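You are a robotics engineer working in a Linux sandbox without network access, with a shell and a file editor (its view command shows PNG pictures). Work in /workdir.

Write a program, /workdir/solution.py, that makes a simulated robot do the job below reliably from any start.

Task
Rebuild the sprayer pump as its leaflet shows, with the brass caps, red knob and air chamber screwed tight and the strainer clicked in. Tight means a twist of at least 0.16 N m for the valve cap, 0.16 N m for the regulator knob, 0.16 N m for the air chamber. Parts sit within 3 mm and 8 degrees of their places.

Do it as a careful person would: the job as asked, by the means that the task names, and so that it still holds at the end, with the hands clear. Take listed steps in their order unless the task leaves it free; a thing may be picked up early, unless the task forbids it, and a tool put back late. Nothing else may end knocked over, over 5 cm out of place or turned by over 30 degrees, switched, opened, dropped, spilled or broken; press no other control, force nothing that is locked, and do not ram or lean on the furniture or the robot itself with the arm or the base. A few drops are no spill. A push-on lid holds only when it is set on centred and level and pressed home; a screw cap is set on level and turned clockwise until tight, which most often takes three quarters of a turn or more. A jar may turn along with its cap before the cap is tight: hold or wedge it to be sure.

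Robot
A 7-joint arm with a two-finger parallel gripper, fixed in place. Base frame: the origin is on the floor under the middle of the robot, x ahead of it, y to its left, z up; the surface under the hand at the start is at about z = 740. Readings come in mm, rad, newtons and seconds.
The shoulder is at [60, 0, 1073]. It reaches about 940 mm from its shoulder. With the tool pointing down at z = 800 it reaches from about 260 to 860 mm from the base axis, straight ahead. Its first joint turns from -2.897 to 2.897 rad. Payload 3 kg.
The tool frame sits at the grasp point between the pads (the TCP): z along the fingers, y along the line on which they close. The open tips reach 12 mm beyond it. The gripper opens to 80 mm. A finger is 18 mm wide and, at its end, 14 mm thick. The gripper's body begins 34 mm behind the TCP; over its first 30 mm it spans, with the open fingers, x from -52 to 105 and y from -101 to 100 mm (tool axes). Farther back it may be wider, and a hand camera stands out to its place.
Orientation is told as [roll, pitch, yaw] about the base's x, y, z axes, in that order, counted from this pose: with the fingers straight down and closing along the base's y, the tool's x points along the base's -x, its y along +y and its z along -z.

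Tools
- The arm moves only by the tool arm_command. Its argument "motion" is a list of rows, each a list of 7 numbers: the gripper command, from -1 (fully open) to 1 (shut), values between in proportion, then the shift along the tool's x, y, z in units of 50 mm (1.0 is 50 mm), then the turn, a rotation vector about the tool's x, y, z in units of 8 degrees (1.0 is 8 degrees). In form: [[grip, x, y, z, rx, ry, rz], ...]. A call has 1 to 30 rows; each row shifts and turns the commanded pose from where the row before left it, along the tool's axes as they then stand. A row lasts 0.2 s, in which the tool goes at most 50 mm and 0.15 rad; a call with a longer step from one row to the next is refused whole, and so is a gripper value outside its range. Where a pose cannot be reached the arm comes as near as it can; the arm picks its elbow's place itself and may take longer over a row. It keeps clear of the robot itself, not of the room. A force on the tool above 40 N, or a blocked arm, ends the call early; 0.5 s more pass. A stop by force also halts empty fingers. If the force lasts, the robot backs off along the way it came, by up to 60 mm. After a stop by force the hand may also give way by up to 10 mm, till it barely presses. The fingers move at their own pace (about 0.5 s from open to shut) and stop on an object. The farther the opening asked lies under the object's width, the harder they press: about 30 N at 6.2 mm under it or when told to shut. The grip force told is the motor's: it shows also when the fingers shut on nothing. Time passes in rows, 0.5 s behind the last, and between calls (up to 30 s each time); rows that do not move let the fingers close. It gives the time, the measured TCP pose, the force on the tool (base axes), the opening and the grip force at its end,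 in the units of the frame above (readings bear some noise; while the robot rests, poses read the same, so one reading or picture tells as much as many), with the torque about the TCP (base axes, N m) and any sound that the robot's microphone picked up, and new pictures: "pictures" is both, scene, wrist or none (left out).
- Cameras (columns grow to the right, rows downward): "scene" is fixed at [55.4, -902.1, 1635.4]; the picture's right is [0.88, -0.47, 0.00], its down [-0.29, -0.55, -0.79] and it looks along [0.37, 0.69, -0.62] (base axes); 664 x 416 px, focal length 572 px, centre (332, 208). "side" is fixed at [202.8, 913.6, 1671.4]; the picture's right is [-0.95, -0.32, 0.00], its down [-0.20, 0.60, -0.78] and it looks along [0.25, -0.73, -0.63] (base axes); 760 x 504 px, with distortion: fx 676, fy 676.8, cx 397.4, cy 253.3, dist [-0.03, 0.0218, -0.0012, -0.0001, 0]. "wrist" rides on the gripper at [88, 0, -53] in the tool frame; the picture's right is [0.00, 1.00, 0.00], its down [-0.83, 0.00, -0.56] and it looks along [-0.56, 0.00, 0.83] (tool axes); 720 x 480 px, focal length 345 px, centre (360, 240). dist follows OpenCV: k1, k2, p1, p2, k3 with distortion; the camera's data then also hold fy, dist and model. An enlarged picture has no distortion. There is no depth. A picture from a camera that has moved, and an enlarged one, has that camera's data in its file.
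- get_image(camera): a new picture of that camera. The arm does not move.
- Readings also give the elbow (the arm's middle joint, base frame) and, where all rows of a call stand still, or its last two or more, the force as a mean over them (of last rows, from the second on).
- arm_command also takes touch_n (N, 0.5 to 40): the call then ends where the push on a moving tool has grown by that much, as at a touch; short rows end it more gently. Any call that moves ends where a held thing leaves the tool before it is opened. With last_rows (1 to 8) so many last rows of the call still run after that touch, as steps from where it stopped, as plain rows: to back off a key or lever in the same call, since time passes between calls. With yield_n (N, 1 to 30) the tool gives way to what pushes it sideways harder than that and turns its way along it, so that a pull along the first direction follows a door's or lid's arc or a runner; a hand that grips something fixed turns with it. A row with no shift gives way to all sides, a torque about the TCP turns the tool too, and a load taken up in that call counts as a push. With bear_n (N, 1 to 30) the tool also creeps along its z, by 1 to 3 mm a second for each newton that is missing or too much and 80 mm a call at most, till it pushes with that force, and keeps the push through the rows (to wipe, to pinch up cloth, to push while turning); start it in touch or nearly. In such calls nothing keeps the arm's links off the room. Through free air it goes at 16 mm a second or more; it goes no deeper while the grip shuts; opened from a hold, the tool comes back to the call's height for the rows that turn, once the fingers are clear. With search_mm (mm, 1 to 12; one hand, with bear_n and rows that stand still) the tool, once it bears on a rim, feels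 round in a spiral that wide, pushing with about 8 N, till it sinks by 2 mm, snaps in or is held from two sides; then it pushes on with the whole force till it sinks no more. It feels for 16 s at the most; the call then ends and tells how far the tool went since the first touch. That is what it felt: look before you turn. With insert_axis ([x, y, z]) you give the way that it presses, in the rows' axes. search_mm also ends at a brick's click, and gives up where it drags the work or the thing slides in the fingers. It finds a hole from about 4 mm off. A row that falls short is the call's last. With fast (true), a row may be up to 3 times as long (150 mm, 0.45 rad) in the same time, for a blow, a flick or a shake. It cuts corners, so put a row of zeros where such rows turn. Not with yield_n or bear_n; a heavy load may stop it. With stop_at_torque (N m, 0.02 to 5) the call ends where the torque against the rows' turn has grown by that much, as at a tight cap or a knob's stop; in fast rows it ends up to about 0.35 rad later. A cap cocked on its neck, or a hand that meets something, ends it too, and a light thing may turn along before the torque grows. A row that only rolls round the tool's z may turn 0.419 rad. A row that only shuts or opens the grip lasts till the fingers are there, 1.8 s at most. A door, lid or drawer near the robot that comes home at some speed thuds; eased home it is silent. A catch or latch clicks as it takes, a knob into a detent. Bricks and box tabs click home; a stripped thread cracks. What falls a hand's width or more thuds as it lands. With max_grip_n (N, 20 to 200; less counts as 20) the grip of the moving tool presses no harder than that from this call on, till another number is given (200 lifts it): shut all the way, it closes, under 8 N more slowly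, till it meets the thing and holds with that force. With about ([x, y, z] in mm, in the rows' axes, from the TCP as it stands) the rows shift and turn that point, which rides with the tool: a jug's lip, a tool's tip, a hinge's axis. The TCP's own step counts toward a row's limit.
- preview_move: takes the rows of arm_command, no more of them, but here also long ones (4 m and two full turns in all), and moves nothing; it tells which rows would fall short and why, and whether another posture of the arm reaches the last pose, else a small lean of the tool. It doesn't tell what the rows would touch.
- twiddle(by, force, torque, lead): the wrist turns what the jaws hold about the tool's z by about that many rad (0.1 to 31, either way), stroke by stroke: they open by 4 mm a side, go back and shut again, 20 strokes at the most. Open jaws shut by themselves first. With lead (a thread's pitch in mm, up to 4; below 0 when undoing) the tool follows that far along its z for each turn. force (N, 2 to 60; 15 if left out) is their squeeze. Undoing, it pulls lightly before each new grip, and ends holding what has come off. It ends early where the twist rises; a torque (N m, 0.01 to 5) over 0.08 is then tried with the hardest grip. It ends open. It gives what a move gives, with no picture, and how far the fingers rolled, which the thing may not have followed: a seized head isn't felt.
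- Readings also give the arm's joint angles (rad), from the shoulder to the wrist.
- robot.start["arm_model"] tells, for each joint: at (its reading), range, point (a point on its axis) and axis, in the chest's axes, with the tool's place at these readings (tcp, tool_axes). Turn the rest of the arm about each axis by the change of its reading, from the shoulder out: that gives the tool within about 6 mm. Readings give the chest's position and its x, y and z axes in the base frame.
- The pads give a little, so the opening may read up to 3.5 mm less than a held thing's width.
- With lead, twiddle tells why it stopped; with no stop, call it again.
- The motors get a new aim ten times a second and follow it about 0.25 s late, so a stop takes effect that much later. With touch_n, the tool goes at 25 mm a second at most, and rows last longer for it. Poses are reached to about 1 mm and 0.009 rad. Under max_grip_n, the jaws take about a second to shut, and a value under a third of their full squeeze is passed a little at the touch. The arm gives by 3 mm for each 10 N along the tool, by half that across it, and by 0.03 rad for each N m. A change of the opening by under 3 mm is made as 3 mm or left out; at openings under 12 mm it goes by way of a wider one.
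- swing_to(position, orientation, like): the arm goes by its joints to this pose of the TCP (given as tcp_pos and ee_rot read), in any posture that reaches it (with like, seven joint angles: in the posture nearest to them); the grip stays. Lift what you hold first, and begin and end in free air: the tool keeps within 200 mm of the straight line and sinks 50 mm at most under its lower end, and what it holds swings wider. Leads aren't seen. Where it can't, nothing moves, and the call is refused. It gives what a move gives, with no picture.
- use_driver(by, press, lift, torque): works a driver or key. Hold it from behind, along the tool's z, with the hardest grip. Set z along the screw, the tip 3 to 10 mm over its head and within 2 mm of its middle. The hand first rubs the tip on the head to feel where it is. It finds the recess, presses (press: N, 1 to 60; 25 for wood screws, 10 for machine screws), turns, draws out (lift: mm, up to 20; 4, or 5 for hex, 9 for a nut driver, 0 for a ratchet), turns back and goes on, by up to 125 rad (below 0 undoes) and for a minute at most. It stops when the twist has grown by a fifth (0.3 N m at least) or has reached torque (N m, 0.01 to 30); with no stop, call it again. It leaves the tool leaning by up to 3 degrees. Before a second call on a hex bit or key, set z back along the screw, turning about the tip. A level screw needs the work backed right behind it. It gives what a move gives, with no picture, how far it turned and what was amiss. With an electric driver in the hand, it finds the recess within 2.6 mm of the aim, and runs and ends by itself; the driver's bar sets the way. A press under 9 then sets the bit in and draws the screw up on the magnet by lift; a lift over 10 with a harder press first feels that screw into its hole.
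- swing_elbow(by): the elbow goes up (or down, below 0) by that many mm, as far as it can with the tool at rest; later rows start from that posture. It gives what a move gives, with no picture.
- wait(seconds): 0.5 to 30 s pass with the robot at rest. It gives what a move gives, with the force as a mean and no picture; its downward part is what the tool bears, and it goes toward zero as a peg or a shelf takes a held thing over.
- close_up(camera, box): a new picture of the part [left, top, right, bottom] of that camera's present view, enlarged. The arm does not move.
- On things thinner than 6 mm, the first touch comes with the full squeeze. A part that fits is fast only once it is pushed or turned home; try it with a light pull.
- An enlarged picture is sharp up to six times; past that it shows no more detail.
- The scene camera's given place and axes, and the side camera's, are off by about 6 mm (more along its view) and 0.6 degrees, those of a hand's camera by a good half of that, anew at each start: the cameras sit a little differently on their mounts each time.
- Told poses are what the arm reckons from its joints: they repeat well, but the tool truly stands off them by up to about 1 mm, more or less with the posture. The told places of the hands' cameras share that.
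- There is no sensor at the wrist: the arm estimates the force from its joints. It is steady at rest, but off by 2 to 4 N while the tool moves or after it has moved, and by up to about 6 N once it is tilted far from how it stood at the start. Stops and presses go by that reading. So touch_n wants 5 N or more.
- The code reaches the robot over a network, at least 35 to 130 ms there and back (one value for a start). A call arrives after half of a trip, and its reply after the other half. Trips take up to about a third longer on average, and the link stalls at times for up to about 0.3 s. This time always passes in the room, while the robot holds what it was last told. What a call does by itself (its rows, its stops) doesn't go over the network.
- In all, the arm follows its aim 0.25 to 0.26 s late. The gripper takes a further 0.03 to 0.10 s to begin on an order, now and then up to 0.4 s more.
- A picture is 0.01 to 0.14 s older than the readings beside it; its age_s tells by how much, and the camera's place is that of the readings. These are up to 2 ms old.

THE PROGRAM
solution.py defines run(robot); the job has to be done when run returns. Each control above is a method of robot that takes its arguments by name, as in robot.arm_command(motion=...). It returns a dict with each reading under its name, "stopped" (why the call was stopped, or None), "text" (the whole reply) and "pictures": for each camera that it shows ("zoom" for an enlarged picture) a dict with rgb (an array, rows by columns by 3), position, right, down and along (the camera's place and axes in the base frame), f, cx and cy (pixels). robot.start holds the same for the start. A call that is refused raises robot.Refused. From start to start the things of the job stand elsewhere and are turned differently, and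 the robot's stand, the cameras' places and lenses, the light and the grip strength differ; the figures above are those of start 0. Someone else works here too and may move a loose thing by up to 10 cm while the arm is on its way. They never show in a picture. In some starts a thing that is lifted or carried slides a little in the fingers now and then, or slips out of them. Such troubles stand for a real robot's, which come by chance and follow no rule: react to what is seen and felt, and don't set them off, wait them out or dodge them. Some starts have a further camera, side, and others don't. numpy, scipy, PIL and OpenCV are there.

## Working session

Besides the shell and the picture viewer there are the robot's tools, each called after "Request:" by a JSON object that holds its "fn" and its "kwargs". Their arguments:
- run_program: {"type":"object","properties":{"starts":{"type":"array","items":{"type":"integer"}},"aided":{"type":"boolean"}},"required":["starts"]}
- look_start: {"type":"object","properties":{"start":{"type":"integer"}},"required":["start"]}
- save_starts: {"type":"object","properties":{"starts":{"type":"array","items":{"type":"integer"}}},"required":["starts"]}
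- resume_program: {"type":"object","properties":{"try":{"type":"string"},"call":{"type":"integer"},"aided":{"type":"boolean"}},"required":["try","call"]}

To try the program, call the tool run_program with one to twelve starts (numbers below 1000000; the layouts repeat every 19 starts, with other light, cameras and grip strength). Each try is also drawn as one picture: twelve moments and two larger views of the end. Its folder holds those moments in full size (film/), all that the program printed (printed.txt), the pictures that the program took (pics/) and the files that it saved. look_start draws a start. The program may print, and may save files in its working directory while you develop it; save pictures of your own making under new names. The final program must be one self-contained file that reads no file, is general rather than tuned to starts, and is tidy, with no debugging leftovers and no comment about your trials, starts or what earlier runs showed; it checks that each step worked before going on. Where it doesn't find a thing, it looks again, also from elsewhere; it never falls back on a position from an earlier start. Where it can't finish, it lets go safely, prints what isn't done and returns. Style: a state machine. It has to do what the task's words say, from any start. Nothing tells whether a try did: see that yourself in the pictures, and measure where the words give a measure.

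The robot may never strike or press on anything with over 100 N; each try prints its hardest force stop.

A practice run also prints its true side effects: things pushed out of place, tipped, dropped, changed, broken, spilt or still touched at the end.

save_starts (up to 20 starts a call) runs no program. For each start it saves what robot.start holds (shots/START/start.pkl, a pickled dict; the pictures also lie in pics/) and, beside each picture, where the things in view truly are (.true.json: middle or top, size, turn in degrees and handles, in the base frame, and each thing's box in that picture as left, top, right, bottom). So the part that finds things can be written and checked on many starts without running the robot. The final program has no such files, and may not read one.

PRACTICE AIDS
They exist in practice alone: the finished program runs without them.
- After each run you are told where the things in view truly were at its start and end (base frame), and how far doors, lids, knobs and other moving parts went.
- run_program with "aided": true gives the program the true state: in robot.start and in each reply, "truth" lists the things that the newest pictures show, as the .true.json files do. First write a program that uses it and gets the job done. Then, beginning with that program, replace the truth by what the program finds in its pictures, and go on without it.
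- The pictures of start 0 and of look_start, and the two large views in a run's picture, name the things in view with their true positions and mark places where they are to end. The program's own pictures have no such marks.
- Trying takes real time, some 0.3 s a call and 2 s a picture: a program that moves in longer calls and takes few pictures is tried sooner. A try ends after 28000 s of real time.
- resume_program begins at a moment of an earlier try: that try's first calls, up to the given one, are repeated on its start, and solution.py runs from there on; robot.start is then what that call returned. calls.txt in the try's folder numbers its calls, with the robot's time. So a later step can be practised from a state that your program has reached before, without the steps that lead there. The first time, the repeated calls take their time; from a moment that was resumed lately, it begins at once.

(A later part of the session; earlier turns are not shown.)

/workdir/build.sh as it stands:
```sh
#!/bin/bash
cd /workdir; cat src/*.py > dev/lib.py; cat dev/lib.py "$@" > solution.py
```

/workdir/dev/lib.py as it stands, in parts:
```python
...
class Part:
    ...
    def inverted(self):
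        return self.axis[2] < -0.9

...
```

View /workdir/dev/m.png

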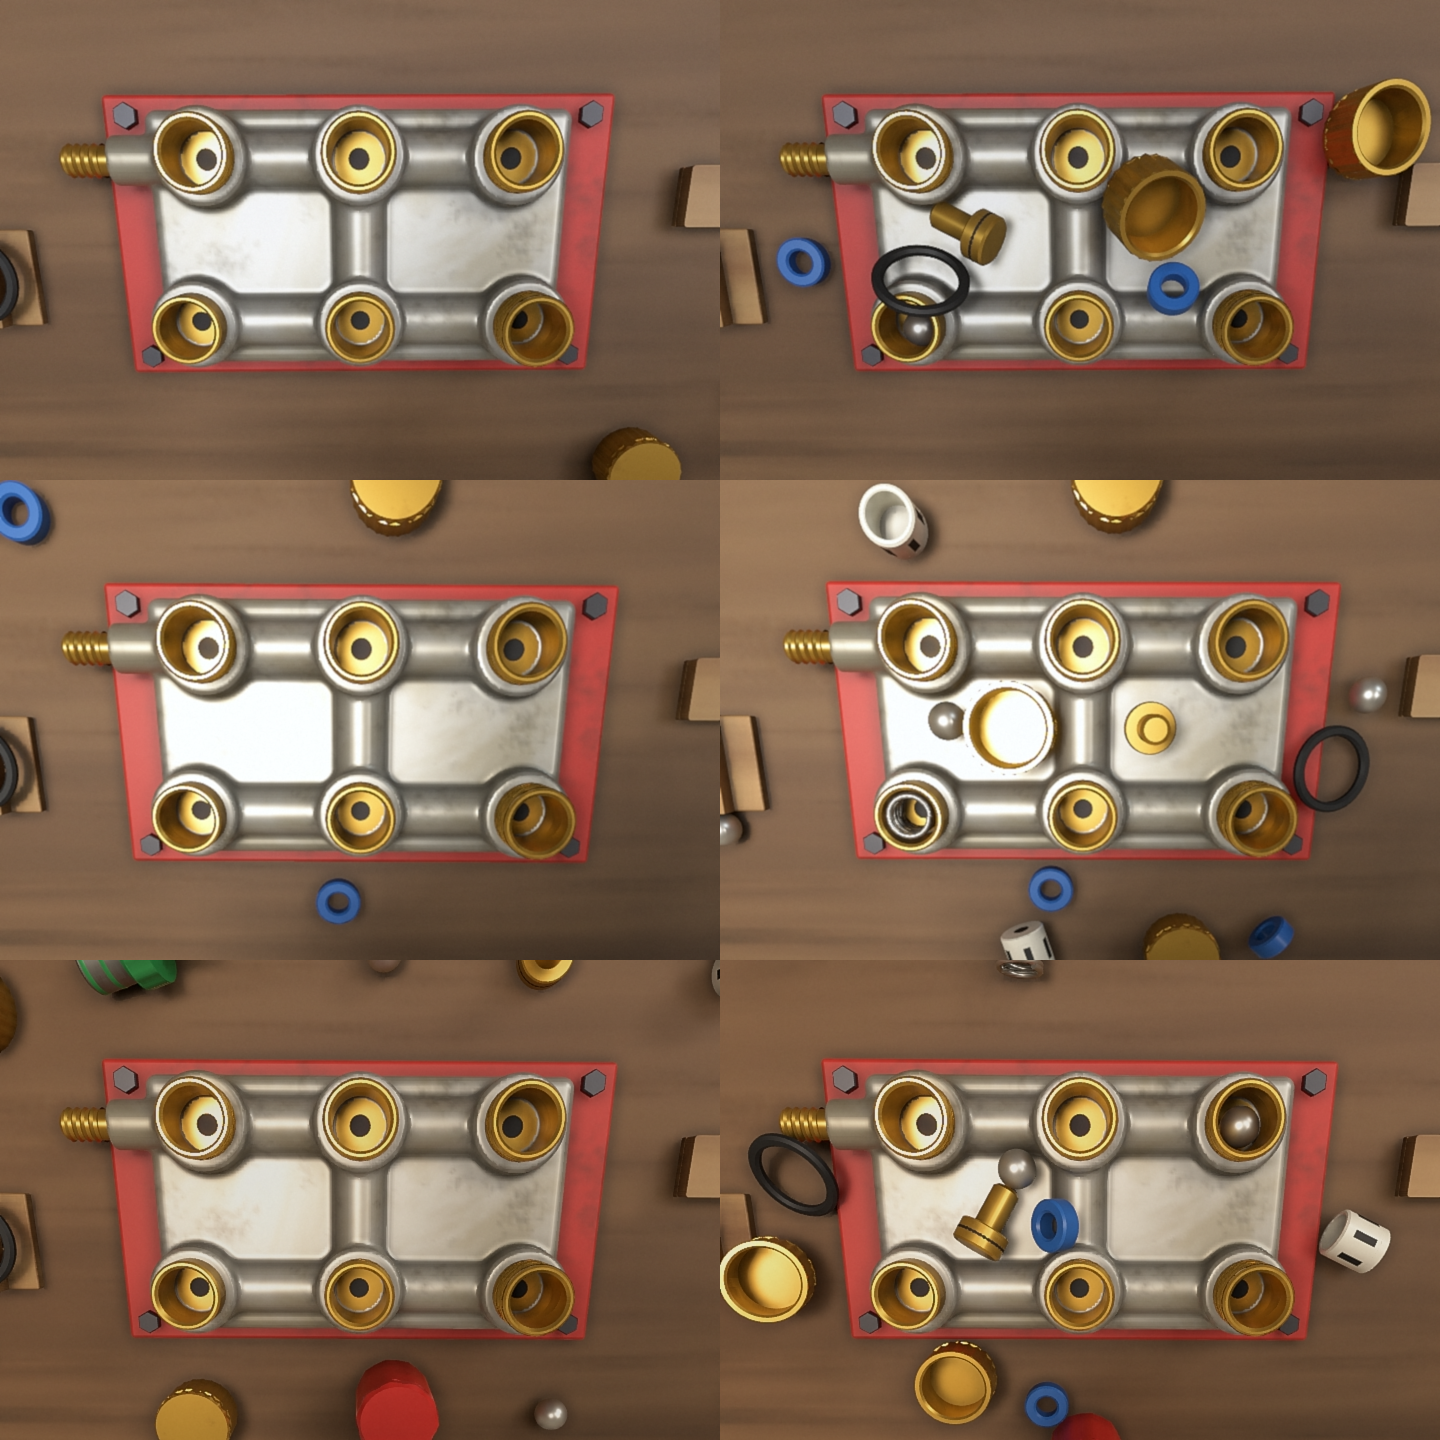

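```bash
cd /workdir
./build.sh dev/log.py; rm -f runs/028_*/rec.pkl.bak; df -h /workdir | tail -1
```

```text
/dev/vda        252G  3.7G   78G   5% /
```

Request:
{"fn": "run_program", "kwargs": {"starts": [31,32,33,34,35,36,37,41,42,43,44,49], "aided": true}}

```text
start 31: the program ran to its end; ended at 1620 s after 824 calls; force stops 0; side effects: none; picture: runs/030_start31/film.png
truly, at the start (base frame, mm): valve seat middle [584.0, 111.0, 744.0], turned 57.0 degrees; valve ball middle [597.0, 209.0, 748.0], turned 127.0 degrees; valve seat middle [594.0, 460.0, 744.0], turned 70.0 degrees; valve ball middle [492.0, 342.0, 748.0], turned -88.0 degrees; valve seat middle [578.0, 390.0, 744.0], turned 144.0 degrees; valve ball middle [539.0, 411.0, 748.0], turned 99.0 degrees; valve seat middle [642.0, 460.0, 744.0], turned 83.0 degrees; valve ball middle [495.0, 381.0, 748.0], turned -155.0 degrees; valve cage middle [580.0, 283.0, 751.0], turned -131.0 degrees; valve cage middle [778.0, 256.0, 751.0], turned -148.0 degrees; valve cage middle [760.0, 43.0, 751.0], turned 120.0 degrees; regulator plunger middle [776.0, 206.0, 754.0], turned -75.0 degrees; regulator spring middle [665.0, 213.0, 751.0], turned 15.0 degrees; sealing ring middle [680.0, -85.0, 757.0], turned -90.0 degrees; valve cap middle [669.0, -283.0, 751.0], turned -75.0 degrees; valve cap middle [525.0, 77.0, 751.0], turned -23.0 degrees
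truly, at the end (base frame, mm): valve seat middle [697.0, 162.0, 766.0], turned 35.0 degrees; valve ball middle [697.0, 162.0, 776.0], turned 111.0 degrees; valve seat middle [630.0, 154.0, 766.0], turned 64.0 degrees; valve ball middle [630.0, 90.0, 776.0], turned -90.0 degrees; valve seat middle [630.0, 26.0, 766.0], turned 150.0 degrees; valve ball middle [630.0, 154.0, 776.0], turned 94.0 degrees; valve seat middle [630.0, 90.0, 766.0], turned 86.0 degrees; valve ball middle [630.0, 26.0, 776.0], turned 76.0 degrees; valve cage middle [630.0, 90.0, 782.0], turned -130.0 degrees; valve cage middle [631.0, 154.0, 782.0], turned -152.0 degrees; valve cage middle [630.0, 25.0, 782.0], turned 119.0 degrees; regulator plunger middle [699.0, 162.0, 798.0], turned -76.0 degrees; regulator spring middle [699.0, 162.0, 805.0], turned 10.0 degrees; sealing ring middle [698.0, 89.0, 777.0], turned -78.0 degrees; valve cap middle [630.0, 154.0, 786.0], turned -72.0 degrees; valve cap middle [630.0, 90.0, 786.0], turned -86.0 degrees
insert: the part has slipped out of the fingers
the valve cap is not at its port

start 32: the program ran to its end; ended at 1680 s after 798 calls; force stops 0; side effects: none; picture: runs/030_start32/film.png
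truly, at the start (base frame, mm): valve seat middle [537.0, -218.0, 744.0], turned -120.0 degrees; valve ball middle [777.0, -370.0, 748.0], turned 141.0 degrees; valve seat middle [394.0, -409.0, 744.0], turned -113.0 degrees; valve ball middle [583.0, -127.0, 748.0], turned 42.0 degrees; valve seat middle [687.0, -368.0, 744.0], turned -95.0 degrees; valve ball middle [619.0, -490.0, 748.0], turned -168.0 degrees; valve seat middle [343.0, -248.0, 744.0], turned -180.0 degrees; valve ball middle [591.0, -387.0, 748.0], turned 104.0 degrees; valve cage middle [469.0, -610.0, 751.0], turned 104.0 degrees; valve cage middle [702.0, -153.0, 751.0], turned 167.0 degrees; valve cage middle [651.0, -449.0, 751.0], turned -7.0 degrees; regulator plunger middle [574.0, -503.0, 754.0], turned 128.0 degrees; regulator spring middle [715.0, -418.0, 751.0], turned 127.0 degrees; sealing ring middle [350.0, -612.0, 757.0], turned -135.0 degrees; valve cap middle [331.0, -357.0, 751.0], turned -178.0 degrees; valve cap middle [263.0, -490.0, 751.0], turned -95.0 degrees
truly, at the end (base frame, mm): valve seat middle [393.0, -498.0, 766.0], turned -124.0 degrees; valve ball middle [537.0, -450.0, 776.0], turned -162.0 degrees; valve seat middle [537.0, -450.0, 766.0], turned -115.0 degrees; valve ball middle [484.0, -407.0, 776.0], turned -170.0 degrees; valve seat middle [484.0, -407.0, 766.0], turned -106.0 degrees; valve ball middle [438.0, -453.0, 776.0], turned -174.0 degrees; valve seat middle [438.0, -453.0, 766.0], turned -177.0 degrees; valve ball middle [393.0, -498.0, 776.0], turned -143.0 degrees; valve cage middle [394.0, -498.0, 782.0], turned 114.0 degrees; valve cage middle [438.0, -452.0, 782.0], turned 160.0 degrees; valve cage middle [484.0, -408.0, 782.0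], turned -14.0 degrees; regulator plunger middle [538.0, -450.0, 798.0], turned 126.0 degrees; regulator spring middle [538.0, -450.0, 805.0], turned 126.0 degrees; sealing ring middle [487.0, -501.0, 777.0], turned -130.0 degrees; valve cap middle [484.0, -407.0, 786.0], turned -178.0 degrees; valve cap middle [438.0, -453.0, 786.0], turned -107.0 degrees
the valve cage seems to have been moved
the valve cage is not where it was

start 33: the program ran to its end; ended at 1593 s after 824 calls; force stops 0; side effects: none; picture: runs/030_start33/film.png
truly, at the start (base frame, mm): valve seat middle [702.0, 326.0, 744.0], turned 23.0 degrees; valve ball middle [752.0, 413.0, 748.0], turned -99.0 degrees; valve seat middle [511.0, 198.0, 744.0], turned 79.0 degrees; valve ball middle [579.0, 96.0, 748.0], turned -35.0 degrees; valve seat middle [847.0, 316.0, 744.0], turned 66.0 degrees; valve ball middle [507.0, 379.0, 748.0], turned -69.0 degrees; valve seat middle [474.0, 439.0, 744.0], turned 154.0 degrees; valve ball middle [786.0, -14.0, 748.0], turned -166.0 degrees; valve cage middle [756.0, 308.0, 751.0], turned -124.0 degrees; valve cage middle [805.0, 349.0, 751.0], turned -93.0 degrees; valve cage middle [557.0, 172.0, 751.0], turned 179.0 degrees; regulator plunger middle [514.0, 9.0, 754.0], turned -58.0 degrees; regulator spring middle [754.0, 99.0, 751.0], turned 86.0 degrees; sealing ring middle [680.0, -135.0, 757.0], turned -90.0 degrees; valve cap middle [744.0, 190.0, 751.0], turned -176.0 degrees; valve cap middle [624.0, -286.0, 751.0], turned -57.0 degrees
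truly, at the end (base frame, mm): valve seat middle [630.0, 104.0, 766.0], turned 10.0 degrees; valve seat middle [630.0, 40.0, 766.0], turned 89.0 degrees; valve ball middle [630.0, -24.0, 776.0], turned 51.0 degrees; valve seat middle [698.0, 111.0, 766.0], turned 62.0 degrees; valve ball middle [630.0, 104.0, 776.0], turned -76.0 degrees; valve seat middle [630.0, -24.0, 766.0], turned 157.0 degrees; valve ball middle [630.0, 40.0, 776.0], turned 175.0 degrees; valve cage middle [630.0, 40.0, 782.0], turned -124.0 degrees; valve cage middle [630.0, -24.0, 782.0], turned -100.0 degrees; valve cage middle [630.0, 104.0, 782.0], turned 171.0 degrees; regulator plunger middle [698.0, 113.0, 798.0], turned -63.0 degrees; regulator spring middle [698.0, 114.0, 805.0], turned 87.0 degrees; sealing ring middle [698.0, 41.0, 777.0], turned -81.0 degrees; valve cap middle [630.0, 104.0, 786.0], turned 180.0 degrees; valve cap middle [630.0, 40.0, 786.0], turned -66.0 degrees; valve cap middle [630.0, -24.0, 786.0], turned 78.0 degrees

start 34: the program ran to its end; ended at 1550 s after 783 calls; force stops 2, the hardest at 40 N; side effects: none; picture: runs/030_start34/film.png
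truly, at the start (base frame, mm): valve seat middle [621.0, -277.0, 744.0], turned -56.0 degrees; valve ball middle [552.0, 115.0, 748.0], turned 169.0 degrees; valve seat middle [512.0, 161.0, 744.0], turned -114.0 degrees; valve ball middle [742.0, 57.0, 748.0], turned -86.0 degrees; valve seat middle [737.0, 211.0, 744.0], turned -71.0 degrees; valve ball middle [596.0, 200.0, 748.0], turned 60.0 degrees; valve seat middle [538.0, 314.0, 744.0], turned 32.0 degrees; valve ball middle [820.0, -50.0, 748.0], turned -114.0 degrees; valve cage middle [587.0, 251.0, 751.0], turned -132.0 degrees; valve cage middle [407.0, 137.0, 751.0], turned 88.0 degrees; valve cage middle [535.0, -24.0, 751.0], turned -25.0 degrees; regulator plunger middle [557.0, 97.0, 754.0], turned 56.0 degrees; regulator spring middle [716.0, 331.0, 751.0], turned -144.0 degrees; sealing ring middle [680.0, -235.0, 757.0], turned -90.0 degrees; valve cap middle [504.0, -131.0, 751.0], turned -163.0 degrees; valve cap middle [784.0, -293.0, 751.0], turned 12.0 degrees
truly, at the end (base frame, mm): valve seat middle [698.0, 12.0, 766.0], turned -57.0 degrees; valve ball middle [630.0, -60.0, 776.0], turned 55.0 degrees; valve seat middle [630.0, -60.0, 766.0], turned -119.0 degrees; valve ball middle [630.0, -124.0, 776.0], turned -137.0 degrees; valve seat middle [630.0, 4.0, 766.0], turned -82.0 degrees; valve ball middle [630.0, 4.0, 776.0], turned 64.0 degrees; valve seat middle [630.0, -124.0, 766.0], turned 28.0 degrees; valve ball middle [698.0, 12.0, 776.0], turned -122.0 degrees; valve cage middle [630.0, 4.0, 782.0], turned -141.0 degrees; valve cage middle [630.0, -124.0, 782.0], turned 84.0 degrees; valve cage middle [631.0, -60.0, 782.0], turned -28.0 degrees; regulator plunger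 middle [698.0, 12.0, 798.0], turned 55.0 degrees; regulator spring middle [700.0, 11.0, 805.0], turned -150.0 degrees; sealing ring middle [698.0, -59.0, 777.0], turned -86.0 degrees; valve cap middle [630.0, 4.0, 786.0], turned -155.0 degrees; valve cap middle [630.0, -124.0, 786.0], turned 3.0 degrees

start 35: the program ran to its end; ended at 1510 s after 762 calls; force stops 1, the hardest at 40 N; side effects: none; picture: runs/030_start35/film.png
truly, at the start (base frame, mm): valve seat middle [691.0, 161.0, 744.0], turned -30.0 degrees; valve ball middle [515.0, 209.0, 748.0], turned 28.0 degrees; valve seat middle [762.0, 145.0, 744.0], turned -149.0 degrees; valve ball middle [745.0, 56.0, 748.0], turned -62.0 degrees; valve seat middle [563.0, 9.0, 744.0], turned 148.0 degrees; valve ball middle [535.0, 164.0, 748.0], turned -123.0 degrees; valve seat middle [706.0, 259.0, 744.0], turned -69.0 degrees; valve ball middle [605.0, 162.0, 748.0], turned -170.0 degrees; valve cage middle [772.0, 266.0, 751.0], turned -172.0 degrees; valve cage middle [746.0, 317.0, 751.0], turned 171.0 degrees; valve cage middle [765.0, 201.0, 751.0], turned -66.0 degrees; regulator plunger middle [797.0, 52.0, 754.0], turned 81.0 degrees; regulator spring middle [442.0, 219.0, 751.0], turned -109.0 degrees; sealing ring middle [680.0, -235.0, 757.0], turned -90.0 degrees; valve cap middle [508.0, -8.0, 751.0], turned 21.0 degrees; valve cap middle [577.0, -200.0, 751.0], turned -115.0 degrees
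truly, at the end (base frame, mm): valve seat middle [630.0, 4.0, 766.0], turned -37.0 degrees; valve ball middle [630.0, 4.0, 776.0], turned 35.0 degrees; valve seat middle [630.0, -60.0, 766.0], turned -149.0 degrees; valve ball middle [698.0, 12.0, 776.0], turned 44.0 degrees; valve seat middle [698.0, 12.0, 766.0], turned 143.0 degrees; valve ball middle [630.0, -60.0, 776.0], turned -117.0 degrees; valve seat middle [630.0, -124.0, 766.0], turned -69.0 degrees; valve ball middle [630.0, -124.0, 776.0], turned -171.0 degrees; valve cage middle [630.0, -124.0, 782.0], turned -174.0 degrees; valve cage middle [630.0, 4.0, 782.0], turned 166.0 degrees; valve cage middle [630.0, -60.0, 782.0], turned -68.0 degrees; regulator plunger middle [697.0, 11.0, 798.0], turned 99.0 degrees; regulator spring middle [697.0, 11.0, 805.0], turned -107.0 degrees; sealing ring middle [697.0, -60.0, 777.0], turned -86.0 degrees; valve cap middle [630.0, 4.0, 786.0], turned 23.0 degrees; valve cap middle [630.0, -60.0, 786.0], turned -90.0 degrees

start 36: the program ran to its end; ended at 1572 s after 803 calls; force stops 0; side effects: none; picture: runs/030_start36/film.png
truly, at the start (base frame, mm): valve seat middle [536.0, 213.0, 744.0], turned 10.0 degrees; valve ball middle [779.0, 206.0, 748.0], turned 66.0 degrees; valve seat middle [565.0, -114.0, 744.0], turned -72.0 degrees; valve ball middle [563.0, 284.0, 748.0], turned 114.0 degrees; valve seat middle [709.0, 223.0, 744.0], turned -167.0 degrees; valve ball middle [569.0, -208.0, 748.0], turned 158.0 degrees; valve seat middle [532.0, -14.0, 744.0], turned 84.0 degrees; valve ball middle [826.0, 362.0, 748.0], turned 98.0 degrees; valve cage middle [642.0, 375.0, 751.0], turned 38.0 degrees; valve cage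 middle [776.0, 92.0, 751.0], turned -4.0 degrees; valve cage middle [428.0, 55.0, 751.0], turned -47.0 degrees; regulator plunger middle [755.0, -155.0, 754.0], turned -29.0 degrees; regulator spring middle [733.0, 287.0, 751.0], turned 95.0 degrees; sealing ring middle [680.0, -185.0, 757.0], turned -90.0 degrees; valve cap middle [785.0, -354.0, 751.0], turned -75.0 degrees; valve cap middle [572.0, -353.0, 751.0], turned -93.0 degrees
truly, at the end (base frame, mm): valve seat middle [699.0, 62.0, 766.0], turned 0.0 degrees; valve ball middle [630.0, -74.0, 776.0], turned 67.0 degrees; valve seat middle [630.0, -74.0, 766.0], turned -76.0 degrees; valve ball middle [630.0, 54.0, 776.0], turned 125.0 degrees; valve seat middle [630.0, 54.0, 766.0], turned -170.0 degrees; valve ball middle [630.0, -10.0, 776.0], turned 160.0 degrees; valve seat middle [630.0, -10.0, 766.0], turned 90.0 degrees; valve ball middle [699.0, 62.0, 776.0], turned -144.0 degrees; valve cage middle [630.0, -10.0, 782.0], turned 34.0 degrees; valve cage middle [630.0, 54.0, 782.0], turned -5.0 degrees; valve cage middle [630.0, -74.0, 782.0], turned -51.0 degrees; regulator plunger middle [697.0, 62.0, 798.0], turned -26.0 degrees; regulator spring middle [696.0, 63.0, 804.0], turned 87.0 degrees; sealing ring middle [697.0, -11.0, 777.0], turned -83.0 degrees; valve cap middle [630.0, -74.0, 786.0], turned -82.0 degrees; valve cap middle [630.0, 54.0, 786.0], turned -93.0 degrees

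start 37: the program ran to its end; ended at 1247 s after 660 calls; force stops 9, the hardest at 69 N; side effects: none; picture: runs/030_start37/film.png
truly, at the start (base frame, mm): valve seat middle [538.0, -155.0, 744.0], turned -10.0 degrees; valve ball middle [603.0, 174.0, 748.0], turned -47.0 degrees; valve seat middle [774.0, 58.0, 744.0], turned 98.0 degrees; valve ball middle [772.0, 272.0, 748.0], turned 166.0 degrees; valve seat middle [750.0, 252.0, 744.0], turned 72.0 degrees; valve ball middle [578.0, 4.0, 748.0], turned -123.0 degrees; valve seat middle [438.0, 209.0, 744.0], turned -95.0 degrees; valve ball middle [735.0, 209.0, 748.0], turned 33.0 degrees; valve cage middle [814.0, 242.0, 751.0], turned 22.0 degrees; valve cage middle [567.0, 109.0, 751.0], turned -47.0 degrees; valve cage middle [859.0, 247.0, 751.0], turned -4.0 degrees; regulator plunger middle [600.0, 287.0, 754.0], turned -162.0 degrees; regulator spring middle [591.0, 226.0, 751.0], turned -8.0 degrees; sealing ring middle [680.0, -285.0, 757.0], turned -90.0 degrees; valve cap middle [509.0, -63.0, 751.0], turned -169.0 degrees; valve cap middle [585.0, -484.0, 751.0], turned -165.0 degrees
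truly, at the end (base frame, mm): valve seat middle [698.0, -38.0, 766.0], turned -6.0 degrees; valve ball middle [630.0, -110.0, 776.0], turned -53.0 degrees; valve seat middle [630.0, -174.0, 766.0], turned 93.0 degrees; valve ball middle [698.0, -38.0, 776.0], turned 165.0 degrees; valve seat middle [630.0, -46.0, 766.0], turned 60.0 degrees; valve ball middle [630.0, -174.0, 776.0], turned -96.0 degrees; valve ball middle [630.0, -46.0, 776.0], turned -179.0 degrees; valve cage middle [630.0, -110.0, 782.0], turned -16.0 degrees; valve cage middle [630.0, -46.0, 782.0], turned -54.0 degrees; valve cage middle [630.0, -174.0, 782.0], turned -17.0 degrees; regulator plunger middle [699.0, -38.0, 798.0], turned -163.0 degrees; regulator spring middle [699.0, -37.0, 805.0], turned -14.0 degrees; sealing ring middle [680.0, -285.0, 757.0], turned -90.0 degrees; valve cap middle [630.0, -46.0, 786.0], turned -166.0 degrees; valve cap middle [630.0, -110.0, 786.0], turned -163.0 degrees; valve cap middle [630.0, -174.0, 786.0], turned -135.0 degrees
the valve cap seems to have been moved
the valve cap is not where it was
screw: the arm fell short of its goal
recover: the arm fell short of its goal
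recover: the arm fell short of its goal
recover: the arm fell short of its goal
recover: the arm fell short of its goal
recover: the arm fell short of its goal
recover: the arm fell short of its goal
recover: the arm fell short of its goal
recover: the arm fell short of its goal
recover: the arm fell short of its goal
recover: the arm fell short of its goal
recover: the arm fell short of its goal
recover: the arm fell short of its goal
leave: the arm fell short of its goal

start 41: the program ran to its end; ended at 1620 s after 890 calls; force stops 1, the hardest at 40 N; side effects: none; picture: runs/030_start41/film.png
truly, at the start (base frame, mm): valve seat middle [773.0, 160.0, 744.0], turned 31.0 degrees; valve ball middle [815.0, 173.0, 748.0], turned -99.0 degrees; valve seat middle [504.0, 234.0, 744.0], turned 92.0 degrees; valve ball middle [581.0, 80.0, 748.0], turned 84.0 degrees; valve seat middle [729.0, 104.0, 744.0], turned -14.0 degrees; valve ball middle [753.0, 208.0, 748.0], turned -89.0 degrees; valve seat middle [745.0, 2.0, 744.0], turned 7.0 degrees; valve ball middle [595.0, 196.0, 748.0], turned 127.0 degrees; valve cage middle [852.0, 282.0, 751.0], turned 21.0 degrees; valve cage middle [421.0, 200.0, 751.0], turned -167.0 degrees; valve cage middle [528.0, 39.0, 751.0], turned 25.0 degrees; regulator plunger middle [460.0, -66.0, 754.0], turned -89.0 degrees; regulator spring middle [617.0, 310.0, 751.0], turned -137.0 degrees; sealing ring middle [680.0, -235.0, 757.0], turned -90.0 degrees; valve cap middle [786.0, -121.0, 751.0], turned 120.0 degrees; valve cap middle [857.0, -309.0, 751.0], turned -4.0 degrees
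truly, at the end (base frame, mm): valve seat middle [630.0, -60.0, 766.0], turned 22.0 degrees; valve ball middle [698.0, 13.0, 776.0], turned -77.0 degrees; valve seat middle [630.0, 4.0, 766.0], turned 75.0 degrees; valve ball middle [630.0, -124.0, 776.0], turned 66.0 degrees; valve seat middle [630.0, -124.0, 766.0], turned -7.0 degrees; valve ball middle [630.0, 4.0, 776.0], turned 152.0 degrees; valve seat middle [698.0, 13.0, 766.0], turned 146.0 degrees; valve cage middle [630.0, -124.0, 782.0], turned 10.0 degrees; valve cage middle [630.0, -59.0, 782.0], turned -173.0 degrees; valve cage middle [630.0, 4.0, 782.0], turned 20.0 degrees; regulator plunger middle [697.0, 12.0, 798.0], turned -70.0 degrees; sealing ring middle [686.0, -178.0, 747.0], turned 91.0 degrees; valve cap middle [630.0, 4.0, 786.0], turned 120.0 degrees; valve cap middle [630.0, -124.0, 786.0], turned -104.0 degrees; valve cap middle [630.0, -60.0, 786.0], turned -110.0 degrees; regulator knob middle [698.0, 12.0, 802.0], turned 124.0 degrees
the valve cage seems to have been moved
the valve cage is not where it was
insert: the part has slipped out of the fingers
check: stopped in row 2: the force on the tool passed its limit at 40 N (the readings are from after the stop)
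insert: the part has slipped out of the fingers
insert: the part has slipped out of the fingers
insert: the part has slipped out of the fingers
no sealing ring seems within reach
no sealing ring seems within reach
pick: the fingers hold no sealing ring
no sealing ring seems within reach
no sealing ring seems within reach
no sealing ring seems within reach
no sealing ring seems within reach
no sealing ring seems within reach
no sealing ring seems within reach
no sealing ring seems within reach
no sealing ring seems within reach
no sealing ring seems within reach

start 42: the program ran to its end; ended at 1576 s after 784 calls; force stops 0; side effects: none; picture: runs/030_start42/film.png
truly, at the start (base frame, mm): valve seat middle [595.0, -37.0, 744.0], turned -49.0 degrees; valve ball middle [819.0, -16.0, 748.0], turned 63.0 degrees; valve seat middle [552.0, -248.0, 744.0], turned -45.0 degrees; valve ball middle [628.0, -91.0, 748.0], turned -73.0 degrees; valve seat middle [632.0, 124.0, 744.0], turned 114.0 degrees; valve ball middle [734.0, -271.0, 754.0], turned -8.0 degrees; valve seat middle [779.0, 38.0, 744.0], turned -40.0 degrees; valve ball middle [635.0, 68.0, 748.0], turned 60.0 degrees; valve cage middle [813.0, -59.0, 751.0], turned 107.0 degrees; valve cage middle [833.0, -115.0, 751.0], turned 138.0 degrees; valve cage middle [484.0, -165.0, 751.0], turned 58.0 degrees; regulator plunger middle [835.0, 71.0, 754.0], turned -50.0 degrees; regulator spring middle [769.0, 106.0, 751.0], turned 62.0 degrees; sealing ring middle [732.0, -333.0, 757.0], turned -87.0 degrees; valve cap middle [808.0, -337.0, 751.0], turned -64.0 degrees; valve cap middle [651.0, -360.0, 751.0], turned -5.0 degrees
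truly, at the end (base frame, mm): valve seat middle [680.0, -224.0, 766.0], turned -74.0 degrees; valve ball middle [680.0, -224.0, 776.0], turned -134.0 degrees; valve seat middle [680.0, -160.0, 766.0], turned -42.0 degrees; valve ball middle [680.0, -160.0, 776.0], turned -80.0 degrees; valve seat middle [748.0, -88.0, 766.0], turned 115.0 degrees; valve seat middle [680.0, -96.0, 766.0], turned -33.0 degrees; valve ball middle [680.0, -96.0, 776.0], turned 55.0 degrees; valve cage middle [680.0, -96.0, 782.0], turned 102.0 degrees; valve cage middle [680.0, -160.0, 782.0], turned 132.0 degrees; valve cage middle [680.0, -224.0, 782.0], turned 59.0 degrees; regulator plunger middle [749.0, -88.0, 798.0], turned -67.0 degrees; regulator spring middle [749.0, -89.0, 805.0], turned 53.0 degrees; sealing ring middle [747.0, -160.0, 777.0], turned -87.0 degrees; valve cap middle [680.0, -224.0, 786.0], turned -68.0 degrees; valve cap middle [680.0, -160.0, 786.0], turned -6.0 degrees; valve cap middle [680.0, -96.0, 786.0], turned -121.0 degrees

start 43: the program ran to its end; ended at 1691 s after 864 calls; force stops 1, the hardest at 56 N; side effects: none; picture: runs/030_start43/film.png
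truly, at the start (base frame, mm): valve seat middle [780.0, -281.0, 744.0], turned -59.0 degrees; valve ball middle [763.0, 67.0, 748.0], turned 72.0 degrees; valve seat middle [723.0, 21.0, 744.0], turned 82.0 degrees; valve ball middle [606.0, 179.0, 748.0], turned 167.0 degrees; valve seat middle [568.0, -331.0, 744.0], turned 83.0 degrees; valve ball middle [779.0, -102.0, 748.0], turned -4.0 degrees; valve seat middle [539.0, -108.0, 744.0], turned -130.0 degrees; valve ball middle [735.0, -360.0, 748.0], turned -168.0 degrees; valve cage middle [803.0, 179.0, 751.0], turned -177.0 degrees; valve cage middle [793.0, -229.0, 751.0], turned 64.0 degrees; valve cage middle [863.0, 76.0, 751.0], turned 132.0 degrees; regulator plunger middle [785.0, -161.0, 754.0], turned 134.0 degrees; regulator spring middle [931.0, 146.0, 751.0], turned 134.0 degrees; sealing ring middle [680.0, -385.0, 757.0], turned -90.0 degrees; valve cap middle [455.0, -397.0, 751.0], turned -150.0 degrees; valve cap middle [477.0, -229.0, 751.0], turned 87.0 degrees
truly, at the end (base frame, mm): valve seat middle [630.0, -210.0, 766.0], turned -64.0 degrees; valve ball middle [630.0, -274.0, 776.0], turned 68.0 degrees; valve seat middle [630.0, -146.0, 766.0], turned 80.0 degrees; valve ball middle [630.0, -210.0, 776.0], turned 139.0 degrees; valve seat middle [698.0, -138.0, 766.0], turned 93.0 degrees; valve ball middle [630.0, -146.0, 776.0], turned -1.0 degrees; valve seat middle [630.0, -274.0, 766.0], turned -137.0 degrees; valve ball middle [698.0, -138.0, 776.0], turned -173.0 degrees; valve cage middle [630.0, -146.0, 782.0], turned 175.0 degrees; valve cage middle [630.0, -210.0, 782.0], turned 61.0 degrees; valve cage middle [631.0, -274.0, 782.0], turned 111.0 degrees; regulator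 plunger middle [698.0, -137.0, 798.0], turned 129.0 degrees; regulator spring middle [697.0, -137.0, 805.0], turned 99.0 degrees; sealing ring middle [698.0, -210.0, 777.0], turned -96.0 degrees; valve cap middle [630.0, -210.0, 786.0], turned -144.0 degrees; valve cap middle [630.0, -274.0, 786.0], turned 89.0 degrees
the valve seat seems to have been moved
the valve seat is not where it was
press: stopped in row 3: the force on the tool passed its limit at 56 N (the readings are from after the stop)

start 44: the program ran to its end; ended at 1550 s after 787 calls; force stops 0; side effects: none; picture: runs/030_start44/film.png
truly, at the start (base frame, mm): valve seat middle [466.0, -15.0, 744.0], turned 67.0 degrees; valve ball middle [607.0, 329.0, 748.0], turned -178.0 degrees; valve seat middle [773.0, 280.0, 744.0], turned -51.0 degrees; valve ball middle [527.0, 303.0, 748.0], turned -34.0 degrees; valve seat middle [708.0, 152.0, 744.0], turned -54.0 degrees; valve ball middle [820.0, 38.0, 748.0], turned 91.0 degrees; valve seat middle [497.0, 208.0, 744.0], turned 74.0 degrees; valve ball middle [800.0, -12.0, 748.0], turned 14.0 degrees; valve cage middle [526.0, -27.0, 751.0], turned -85.0 degrees; valve cage middle [787.0, 194.0, 751.0], turned 73.0 degrees; valve cage middle [630.0, 383.0, 751.0], turned 147.0 degrees; regulator plunger middle [746.0, -87.0, 754.0], turned 171.0 degrees; regulator spring middle [772.0, 90.0, 751.0], turned 73.0 degrees; sealing ring middle [680.0, -185.0, 757.0], turned -90.0 degrees; valve cap middle [740.0, -248.0, 751.0], turned -161.0 degrees; valve cap middle [691.0, -342.0, 751.0], turned 166.0 degrees
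truly, at the end (base frame, mm): valve seat middle [630.0, 54.0, 766.0], turned 64.0 degrees; valve ball middle [630.0, -10.0, 776.0], turned -168.0 degrees; valve seat middle [630.0, -74.0, 766.0], turned -52.0 degrees; valve ball middle [630.0, 54.0, 776.0], turned -43.0 degrees; valve seat middle [698.0, 62.0, 766.0], turned -56.0 degrees; valve ball middle [698.0, 62.0, 776.0], turned 33.0 degrees; valve seat middle [630.0, -10.0, 766.0], turned 59.0 degrees; valve ball middle [630.0, -74.0, 776.0], turned 20.0 degrees; valve cage middle [630.0, -74.0, 782.0], turned -79.0 degrees; valve cage middle [630.0, 54.0, 782.0], turned 73.0 degrees; valve cage middle [630.0, -10.0, 782.0], turned 141.0 degrees; regulator plunger middle [697.0, 61.0, 798.0], turned 167.0 degrees; regulator spring middle [696.0, 61.0, 805.0], turned 85.0 degrees; sealing ring middle [699.0, -10.0, 777.0], turned -84.0 degrees; valve cap middle [630.0, -10.0, 786.0], turned -160.0 degrees; valve cap middle [630.0, 54.0, 786.0], turned 171.0 degrees

start 49: the program ran to its end; ended at 1684 s after 861 calls; force stops 1, the hardest at 40 N; side effects: none; picture: runs/030_start49/film.png
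truly, at the start (base frame, mm): valve seat middle [903.0, 147.0, 744.0], turned -120.0 degrees; valve ball middle [506.0, -162.0, 748.0], turned -151.0 degrees; valve seat middle [766.0, -244.0, 744.0], turned -132.0 degrees; valve ball middle [725.0, -84.0, 748.0], turned -117.0 degrees; valve seat middle [721.0, 182.0, 744.0], turned 31.0 degrees; valve ball middle [461.0, -73.0, 748.0], turned 160.0 degrees; valve seat middle [779.0, 88.0, 744.0], turned -112.0 degrees; valve ball middle [674.0, -48.0, 748.0], turned -90.0 degrees; valve cage middle [734.0, -4.0, 751.0], turned -24.0 degrees; valve cage middle [496.0, 128.0, 751.0], turned -52.0 degrees; valve cage middle [467.0, -121.0, 751.0], turned -31.0 degrees; regulator plunger middle [585.0, 160.0, 754.0], turned -144.0 degrees; regulator spring middle [709.0, 111.0, 751.0], turned 35.0 degrees; sealing ring middle [680.0, -385.0, 757.0], turned -90.0 degrees; valve cap middle [582.0, -482.0, 751.0], turned -118.0 degrees; valve cap middle [749.0, -493.0, 751.0], turned -143.0 degrees
truly, at the end (base frame, mm): valve seat middle [698.0, -138.0, 766.0], turned -96.0 degrees; valve ball middle [630.0, -146.0, 776.0], turned -132.0 degrees; valve seat middle [630.0, -210.0, 766.0], turned -125.0 degrees; valve ball middle [630.0, -274.0, 776.0], turned 21.0 degrees; valve seat middle [630.0, -274.0, 766.0], turned 31.0 degrees; valve ball middle [630.0, -210.0, 776.0], turned 156.0 degrees; valve seat middle [630.0, -146.0, 766.0], turned -112.0 degrees; valve ball middle [698.0, -138.0, 776.0], turned -85.0 degrees; valve cage middle [630.0, -146.0, 782.0], turned -28.0 degrees; valve cage middle [631.0, -210.0, 782.0], turned -59.0 degrees; valve cage middle [630.0, -274.0, 782.0], turned -30.0 degrees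; regulator plunger middle [698.0, -137.0, 798.0], turned -148.0 degrees; regulator spring middle [698.0, -136.0, 805.0], turned 32.0 degrees; sealing ring middle [697.0, -209.0, 777.0], turned -88.0 degrees; valve cap middle [630.0, -146.0, 786.0], turned -106.0 degrees; valve cap middle [630.0, -274.0, 786.0], turned -153.0 degrees
the valve seat seems to have been moved
the valve seat is not where it was
```

```bash
cd /workdir; grep -n -B7 -A4 -m1 'fell short' runs/030_start37/log.txt | cut -c1-330; echo; n=$(grep -m1 'fell short' runs/030_start37/log.txt | awk '{print $2}'); awk -v n=$n '$1>=n-7 && $1<=n+5' runs/030_start37/trace.txt | cut -c1-230
```

```text
99-  #628 arm_command stopped in row 3: the force on the tool passed its limit at 62 N (the readings are from after the stop); the c {}
100-  #629 arm_command stopped in row 1: the force on the tool passed its limit at 62 N (the readings are from after the stop); the c {}
101-  #630 arm_command stopped in row 1: the force on the tool passed its limit at 65 N (the readings are from after the stop); the c {}
102-  #631 arm_command stopped in row 1: the force on the tool passed its limit at 69 N (the readings are from after the stop); the c {}
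103-1222s #631 knob tight False z814.7 o37.4 F[21.0,-22.0,-0.0] twist -0.22
104-  #632 arm_command stopped in row 1: the force on the tool passed its limit at 59 N (the readings are from after the stop); the c {}
105-  #634 arm_command None {'out of reach,approached as far as the arm can': 'row 1 (row 1: joint 7 at its end (1 is at the shoulder); short by 9.0 mm and 0.0 rad)'}
106:!! 634 screw: the arm fell short of its goal
107-  #636 arm_command None {'out of reach,approached as far as the arm can': 'row 1 (row 1: joint 7 at its end (1 is at the shoulder); short by 14.0 mm and 0.0 rad)'}
108-!! 636 recover: the arm fell short of its goal
109-  #638 arm_command None {'out of reach,approached as far as the arm can': 'row 1 (row 1: joint 7 at its end (1 is at the shoulder); short by 14.0 mm and 0.0 rad)'}
110-!! 638 recover: the arm fell short of its goal

627 1211.0 arm_command [] [697.9,-37.6,814.7] [-0.002,0.0,-2.845] o37.4 g31.0 F[-19.3,12.9,5.8] T[1.97,0.58,0.01] j[1.0,1.5,-1.42,1.76,1.53,1.41,2.09]
628 1212.8 arm_command [] [697.9,-37.6,814.7] [-0.003,-0.002,-2.847] o37.4 g30.6 F[-22.2,15.2,9.5] T[1.98,0.8,-0.07] j[1.0,1.5,-1.42,1.76,1.53,1.41,2.09]
629 1216.8 arm_command [] [697.9,-37.5,814.7] [-0.002,0.0,-2.852] o37.4 g30.7 F[-17.9,12.8,7.8] T[1.94,0.74,-0.08] j[1.0,1.5,-1.42,1.76,1.53,1.41,2.1]
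630 1218.7 arm_command [] [698.0,-37.7,814.7] [-0.007,0.0,-2.853] o37.4 g30.0 F[-29.8,26.9,9.6] T[-0.09,-0.09,-0.07] j[0.99,1.5,-1.42,1.76,1.54,1.41,2.1]
631 1221.8 arm_command [] [697.8,-37.3,814.7] [0.009,0.002,-2.862] o37.4 g30.9 F[20.8,-22.2,-0.3] T[3.45,1.15,0.05] j[1.0,1.5,-1.42,1.76,1.53,1.4,2.11]
632 1223.5 arm_command [] [697.7,-37.6,815.0] [-0.016,-0.002,-2.866] o38.0 g1.5 F[-2.5,1.3,0.6] T[0.14,-0.18,0.17] j[0.99,1.48,-1.4,1.75,1.52,1.41,2.11]
633 1224.3 arm_command [] [698.4,-38.4,815.0] [-0.014,-0.002,-2.866] o45.0 g0.1 F[-1.0,1.4,-0.7] T[-0.13,-0.16,0.16] j[0.99,1.49,-1.41,1.75,1.53,1.41,2.11]
634 1225.1 arm_command [] [698.4,-38.4,815.0] [-0.014,-0.002,-2.866] o45.0 g0.1 F[-1.1,1.5,-0.9] T[-0.14,-0.18,0.17] j[0.99,1.49,-1.41,1.75,1.53,1.41,2.11]
635 1225.9 arm_command [] [698.4,-38.4,815.0] [-0.014,-0.002,-2.866] o50.9 g0.1 F[-1.1,1.4,-0.9] T[-0.13,-0.16,0.17] j[0.99,1.49,-1.41,1.75,1.53,1.41,2.11]
636 1226.7 arm_command [] [698.4,-38.4,815.0] [-0.014,-0.002,-2.866] o50.9 g0.0 F[-1.0,1.4,-0.8] T[-0.13,-0.15,0.16] j[0.99,1.49,-1.41,1.75,1.53,1.41,2.11]
637 1227.5 arm_command [] [698.4,-38.4,815.0] [-0.014,-0.002,-2.866] o57.0 g0.1 F[-1.0,1.5,-1.0] T[-0.15,-0.15,0.15] j[0.99,1.49,-1.41,1.75,1.53,1.41,2.11]
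638 1228.3 arm_command [] [698.4,-38.4,815.0] [-0.014,-0.002,-2.866] o57.0 g0.1 F[-1.0,1.3,-0.7] T[-0.13,-0.17,0.17] j[0.99,1.49,-1.41,1.75,1.53,1.41,2.11]
639 1229.1 arm_command [] [698.4,-38.4,815.0] [-0.014,-0.002,-2.866] o63.1 g0.1 F[-1.0,1.4,-0.7] T[-0.13,-0.16,0.15] j[0.99,1.49,-1.41,1.75,1.53,1.41,2.11]
```

```bash
cd /workdir && sed -n '/strainer touch/,$p' runs/030_start41/log.txt | cut -c1-170 | grep -v 'within reach' | head -50; echo; grep -B5 -A8 'press: stopped' runs/030_start43/log.txt | cut -c1-200
```

```text
1509s #807 strainer touch -0.4 z831.1 o0.0 F[-2.0,2.0,5.0]
1533s #818 ring pre FIT at[680.0,-235.0,758.0] m0.81 y0.1 p0.0 fit[0.4,0.4] 0.98 sh0.75 co0.73 truth[-0.4,-0.1,-1.1]
  #828 arm_command stopped in row 6: the held thing left the tool; the commanded pose is now the measured one {}
!! 828 insert: the part has slipped out of the fingers
1566s #847 ring pre FIT at[691.0,-180.0,743.0] m0.71 y-1.3 p0.0 fit[0.0,0.0] 0.00 sh0.00 co0.00 truth[-1.0,0.4,2.9]
!! 853 pick: the fingers hold no sealing ring
END 2

1333s #665 strainer down o28.8 fit[-0.5,-0.2] 1.00 sh0.98 co1.00 truthNone
1349s #676 strainer pre FIT at[578.0,-366.0,765.0] m0.91 y0.1 p0.0 fit[0.3,0.1] 0.89 sh1.00 co0.98 truthNone
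1360s #685 strainer over o12.0 fit[0.1,0.2] 0.83 sh0.58 co0.92 truthNone
1371s #693 strainer in high -0.3 z811.2 o12.0 F[1.0,1.0,3.0]
  #700 arm_command stopped in row 3: the force on the tool passed its limit at 56 N (the readings are from after the stop); the c {'heard': 'snap'}
!! 700 press: stopped in row 3: the force on the tool passed its limit at 56 N (the readings are from after the stop); the commanded pose is now the measured one
  #701 arm_command None {'heard': 'pop'}
1386s #706 strainer down o12.0 fit[0.1,0.2] 0.85 sh0.81 co0.92 truthNone
1398s #716 strainer pre FIT at[552.0,-240.0,765.0] m0.93 y0.1 p0.0 fit[-0.1,0.3] 0.94 sh0.88 co0.98 truthNone
1411s #727 strainer over o12.0 fit[0.0,0.2] 0.71 sh0.58 co0.89 truthNone
1422s #735 strainer in high -0.3 z811.3 o12.0 F[1.0,1.0,4.0]
  #741 arm_command None {'heard': 'snap'}
1430s #741 strainer pressed snap z808.2 o12.0 F[-1.0,2.0,13.0]
1439s #747 strainer touch 0.2 z829.2 o0.0 F[-1.0,1.0,4.0]
```

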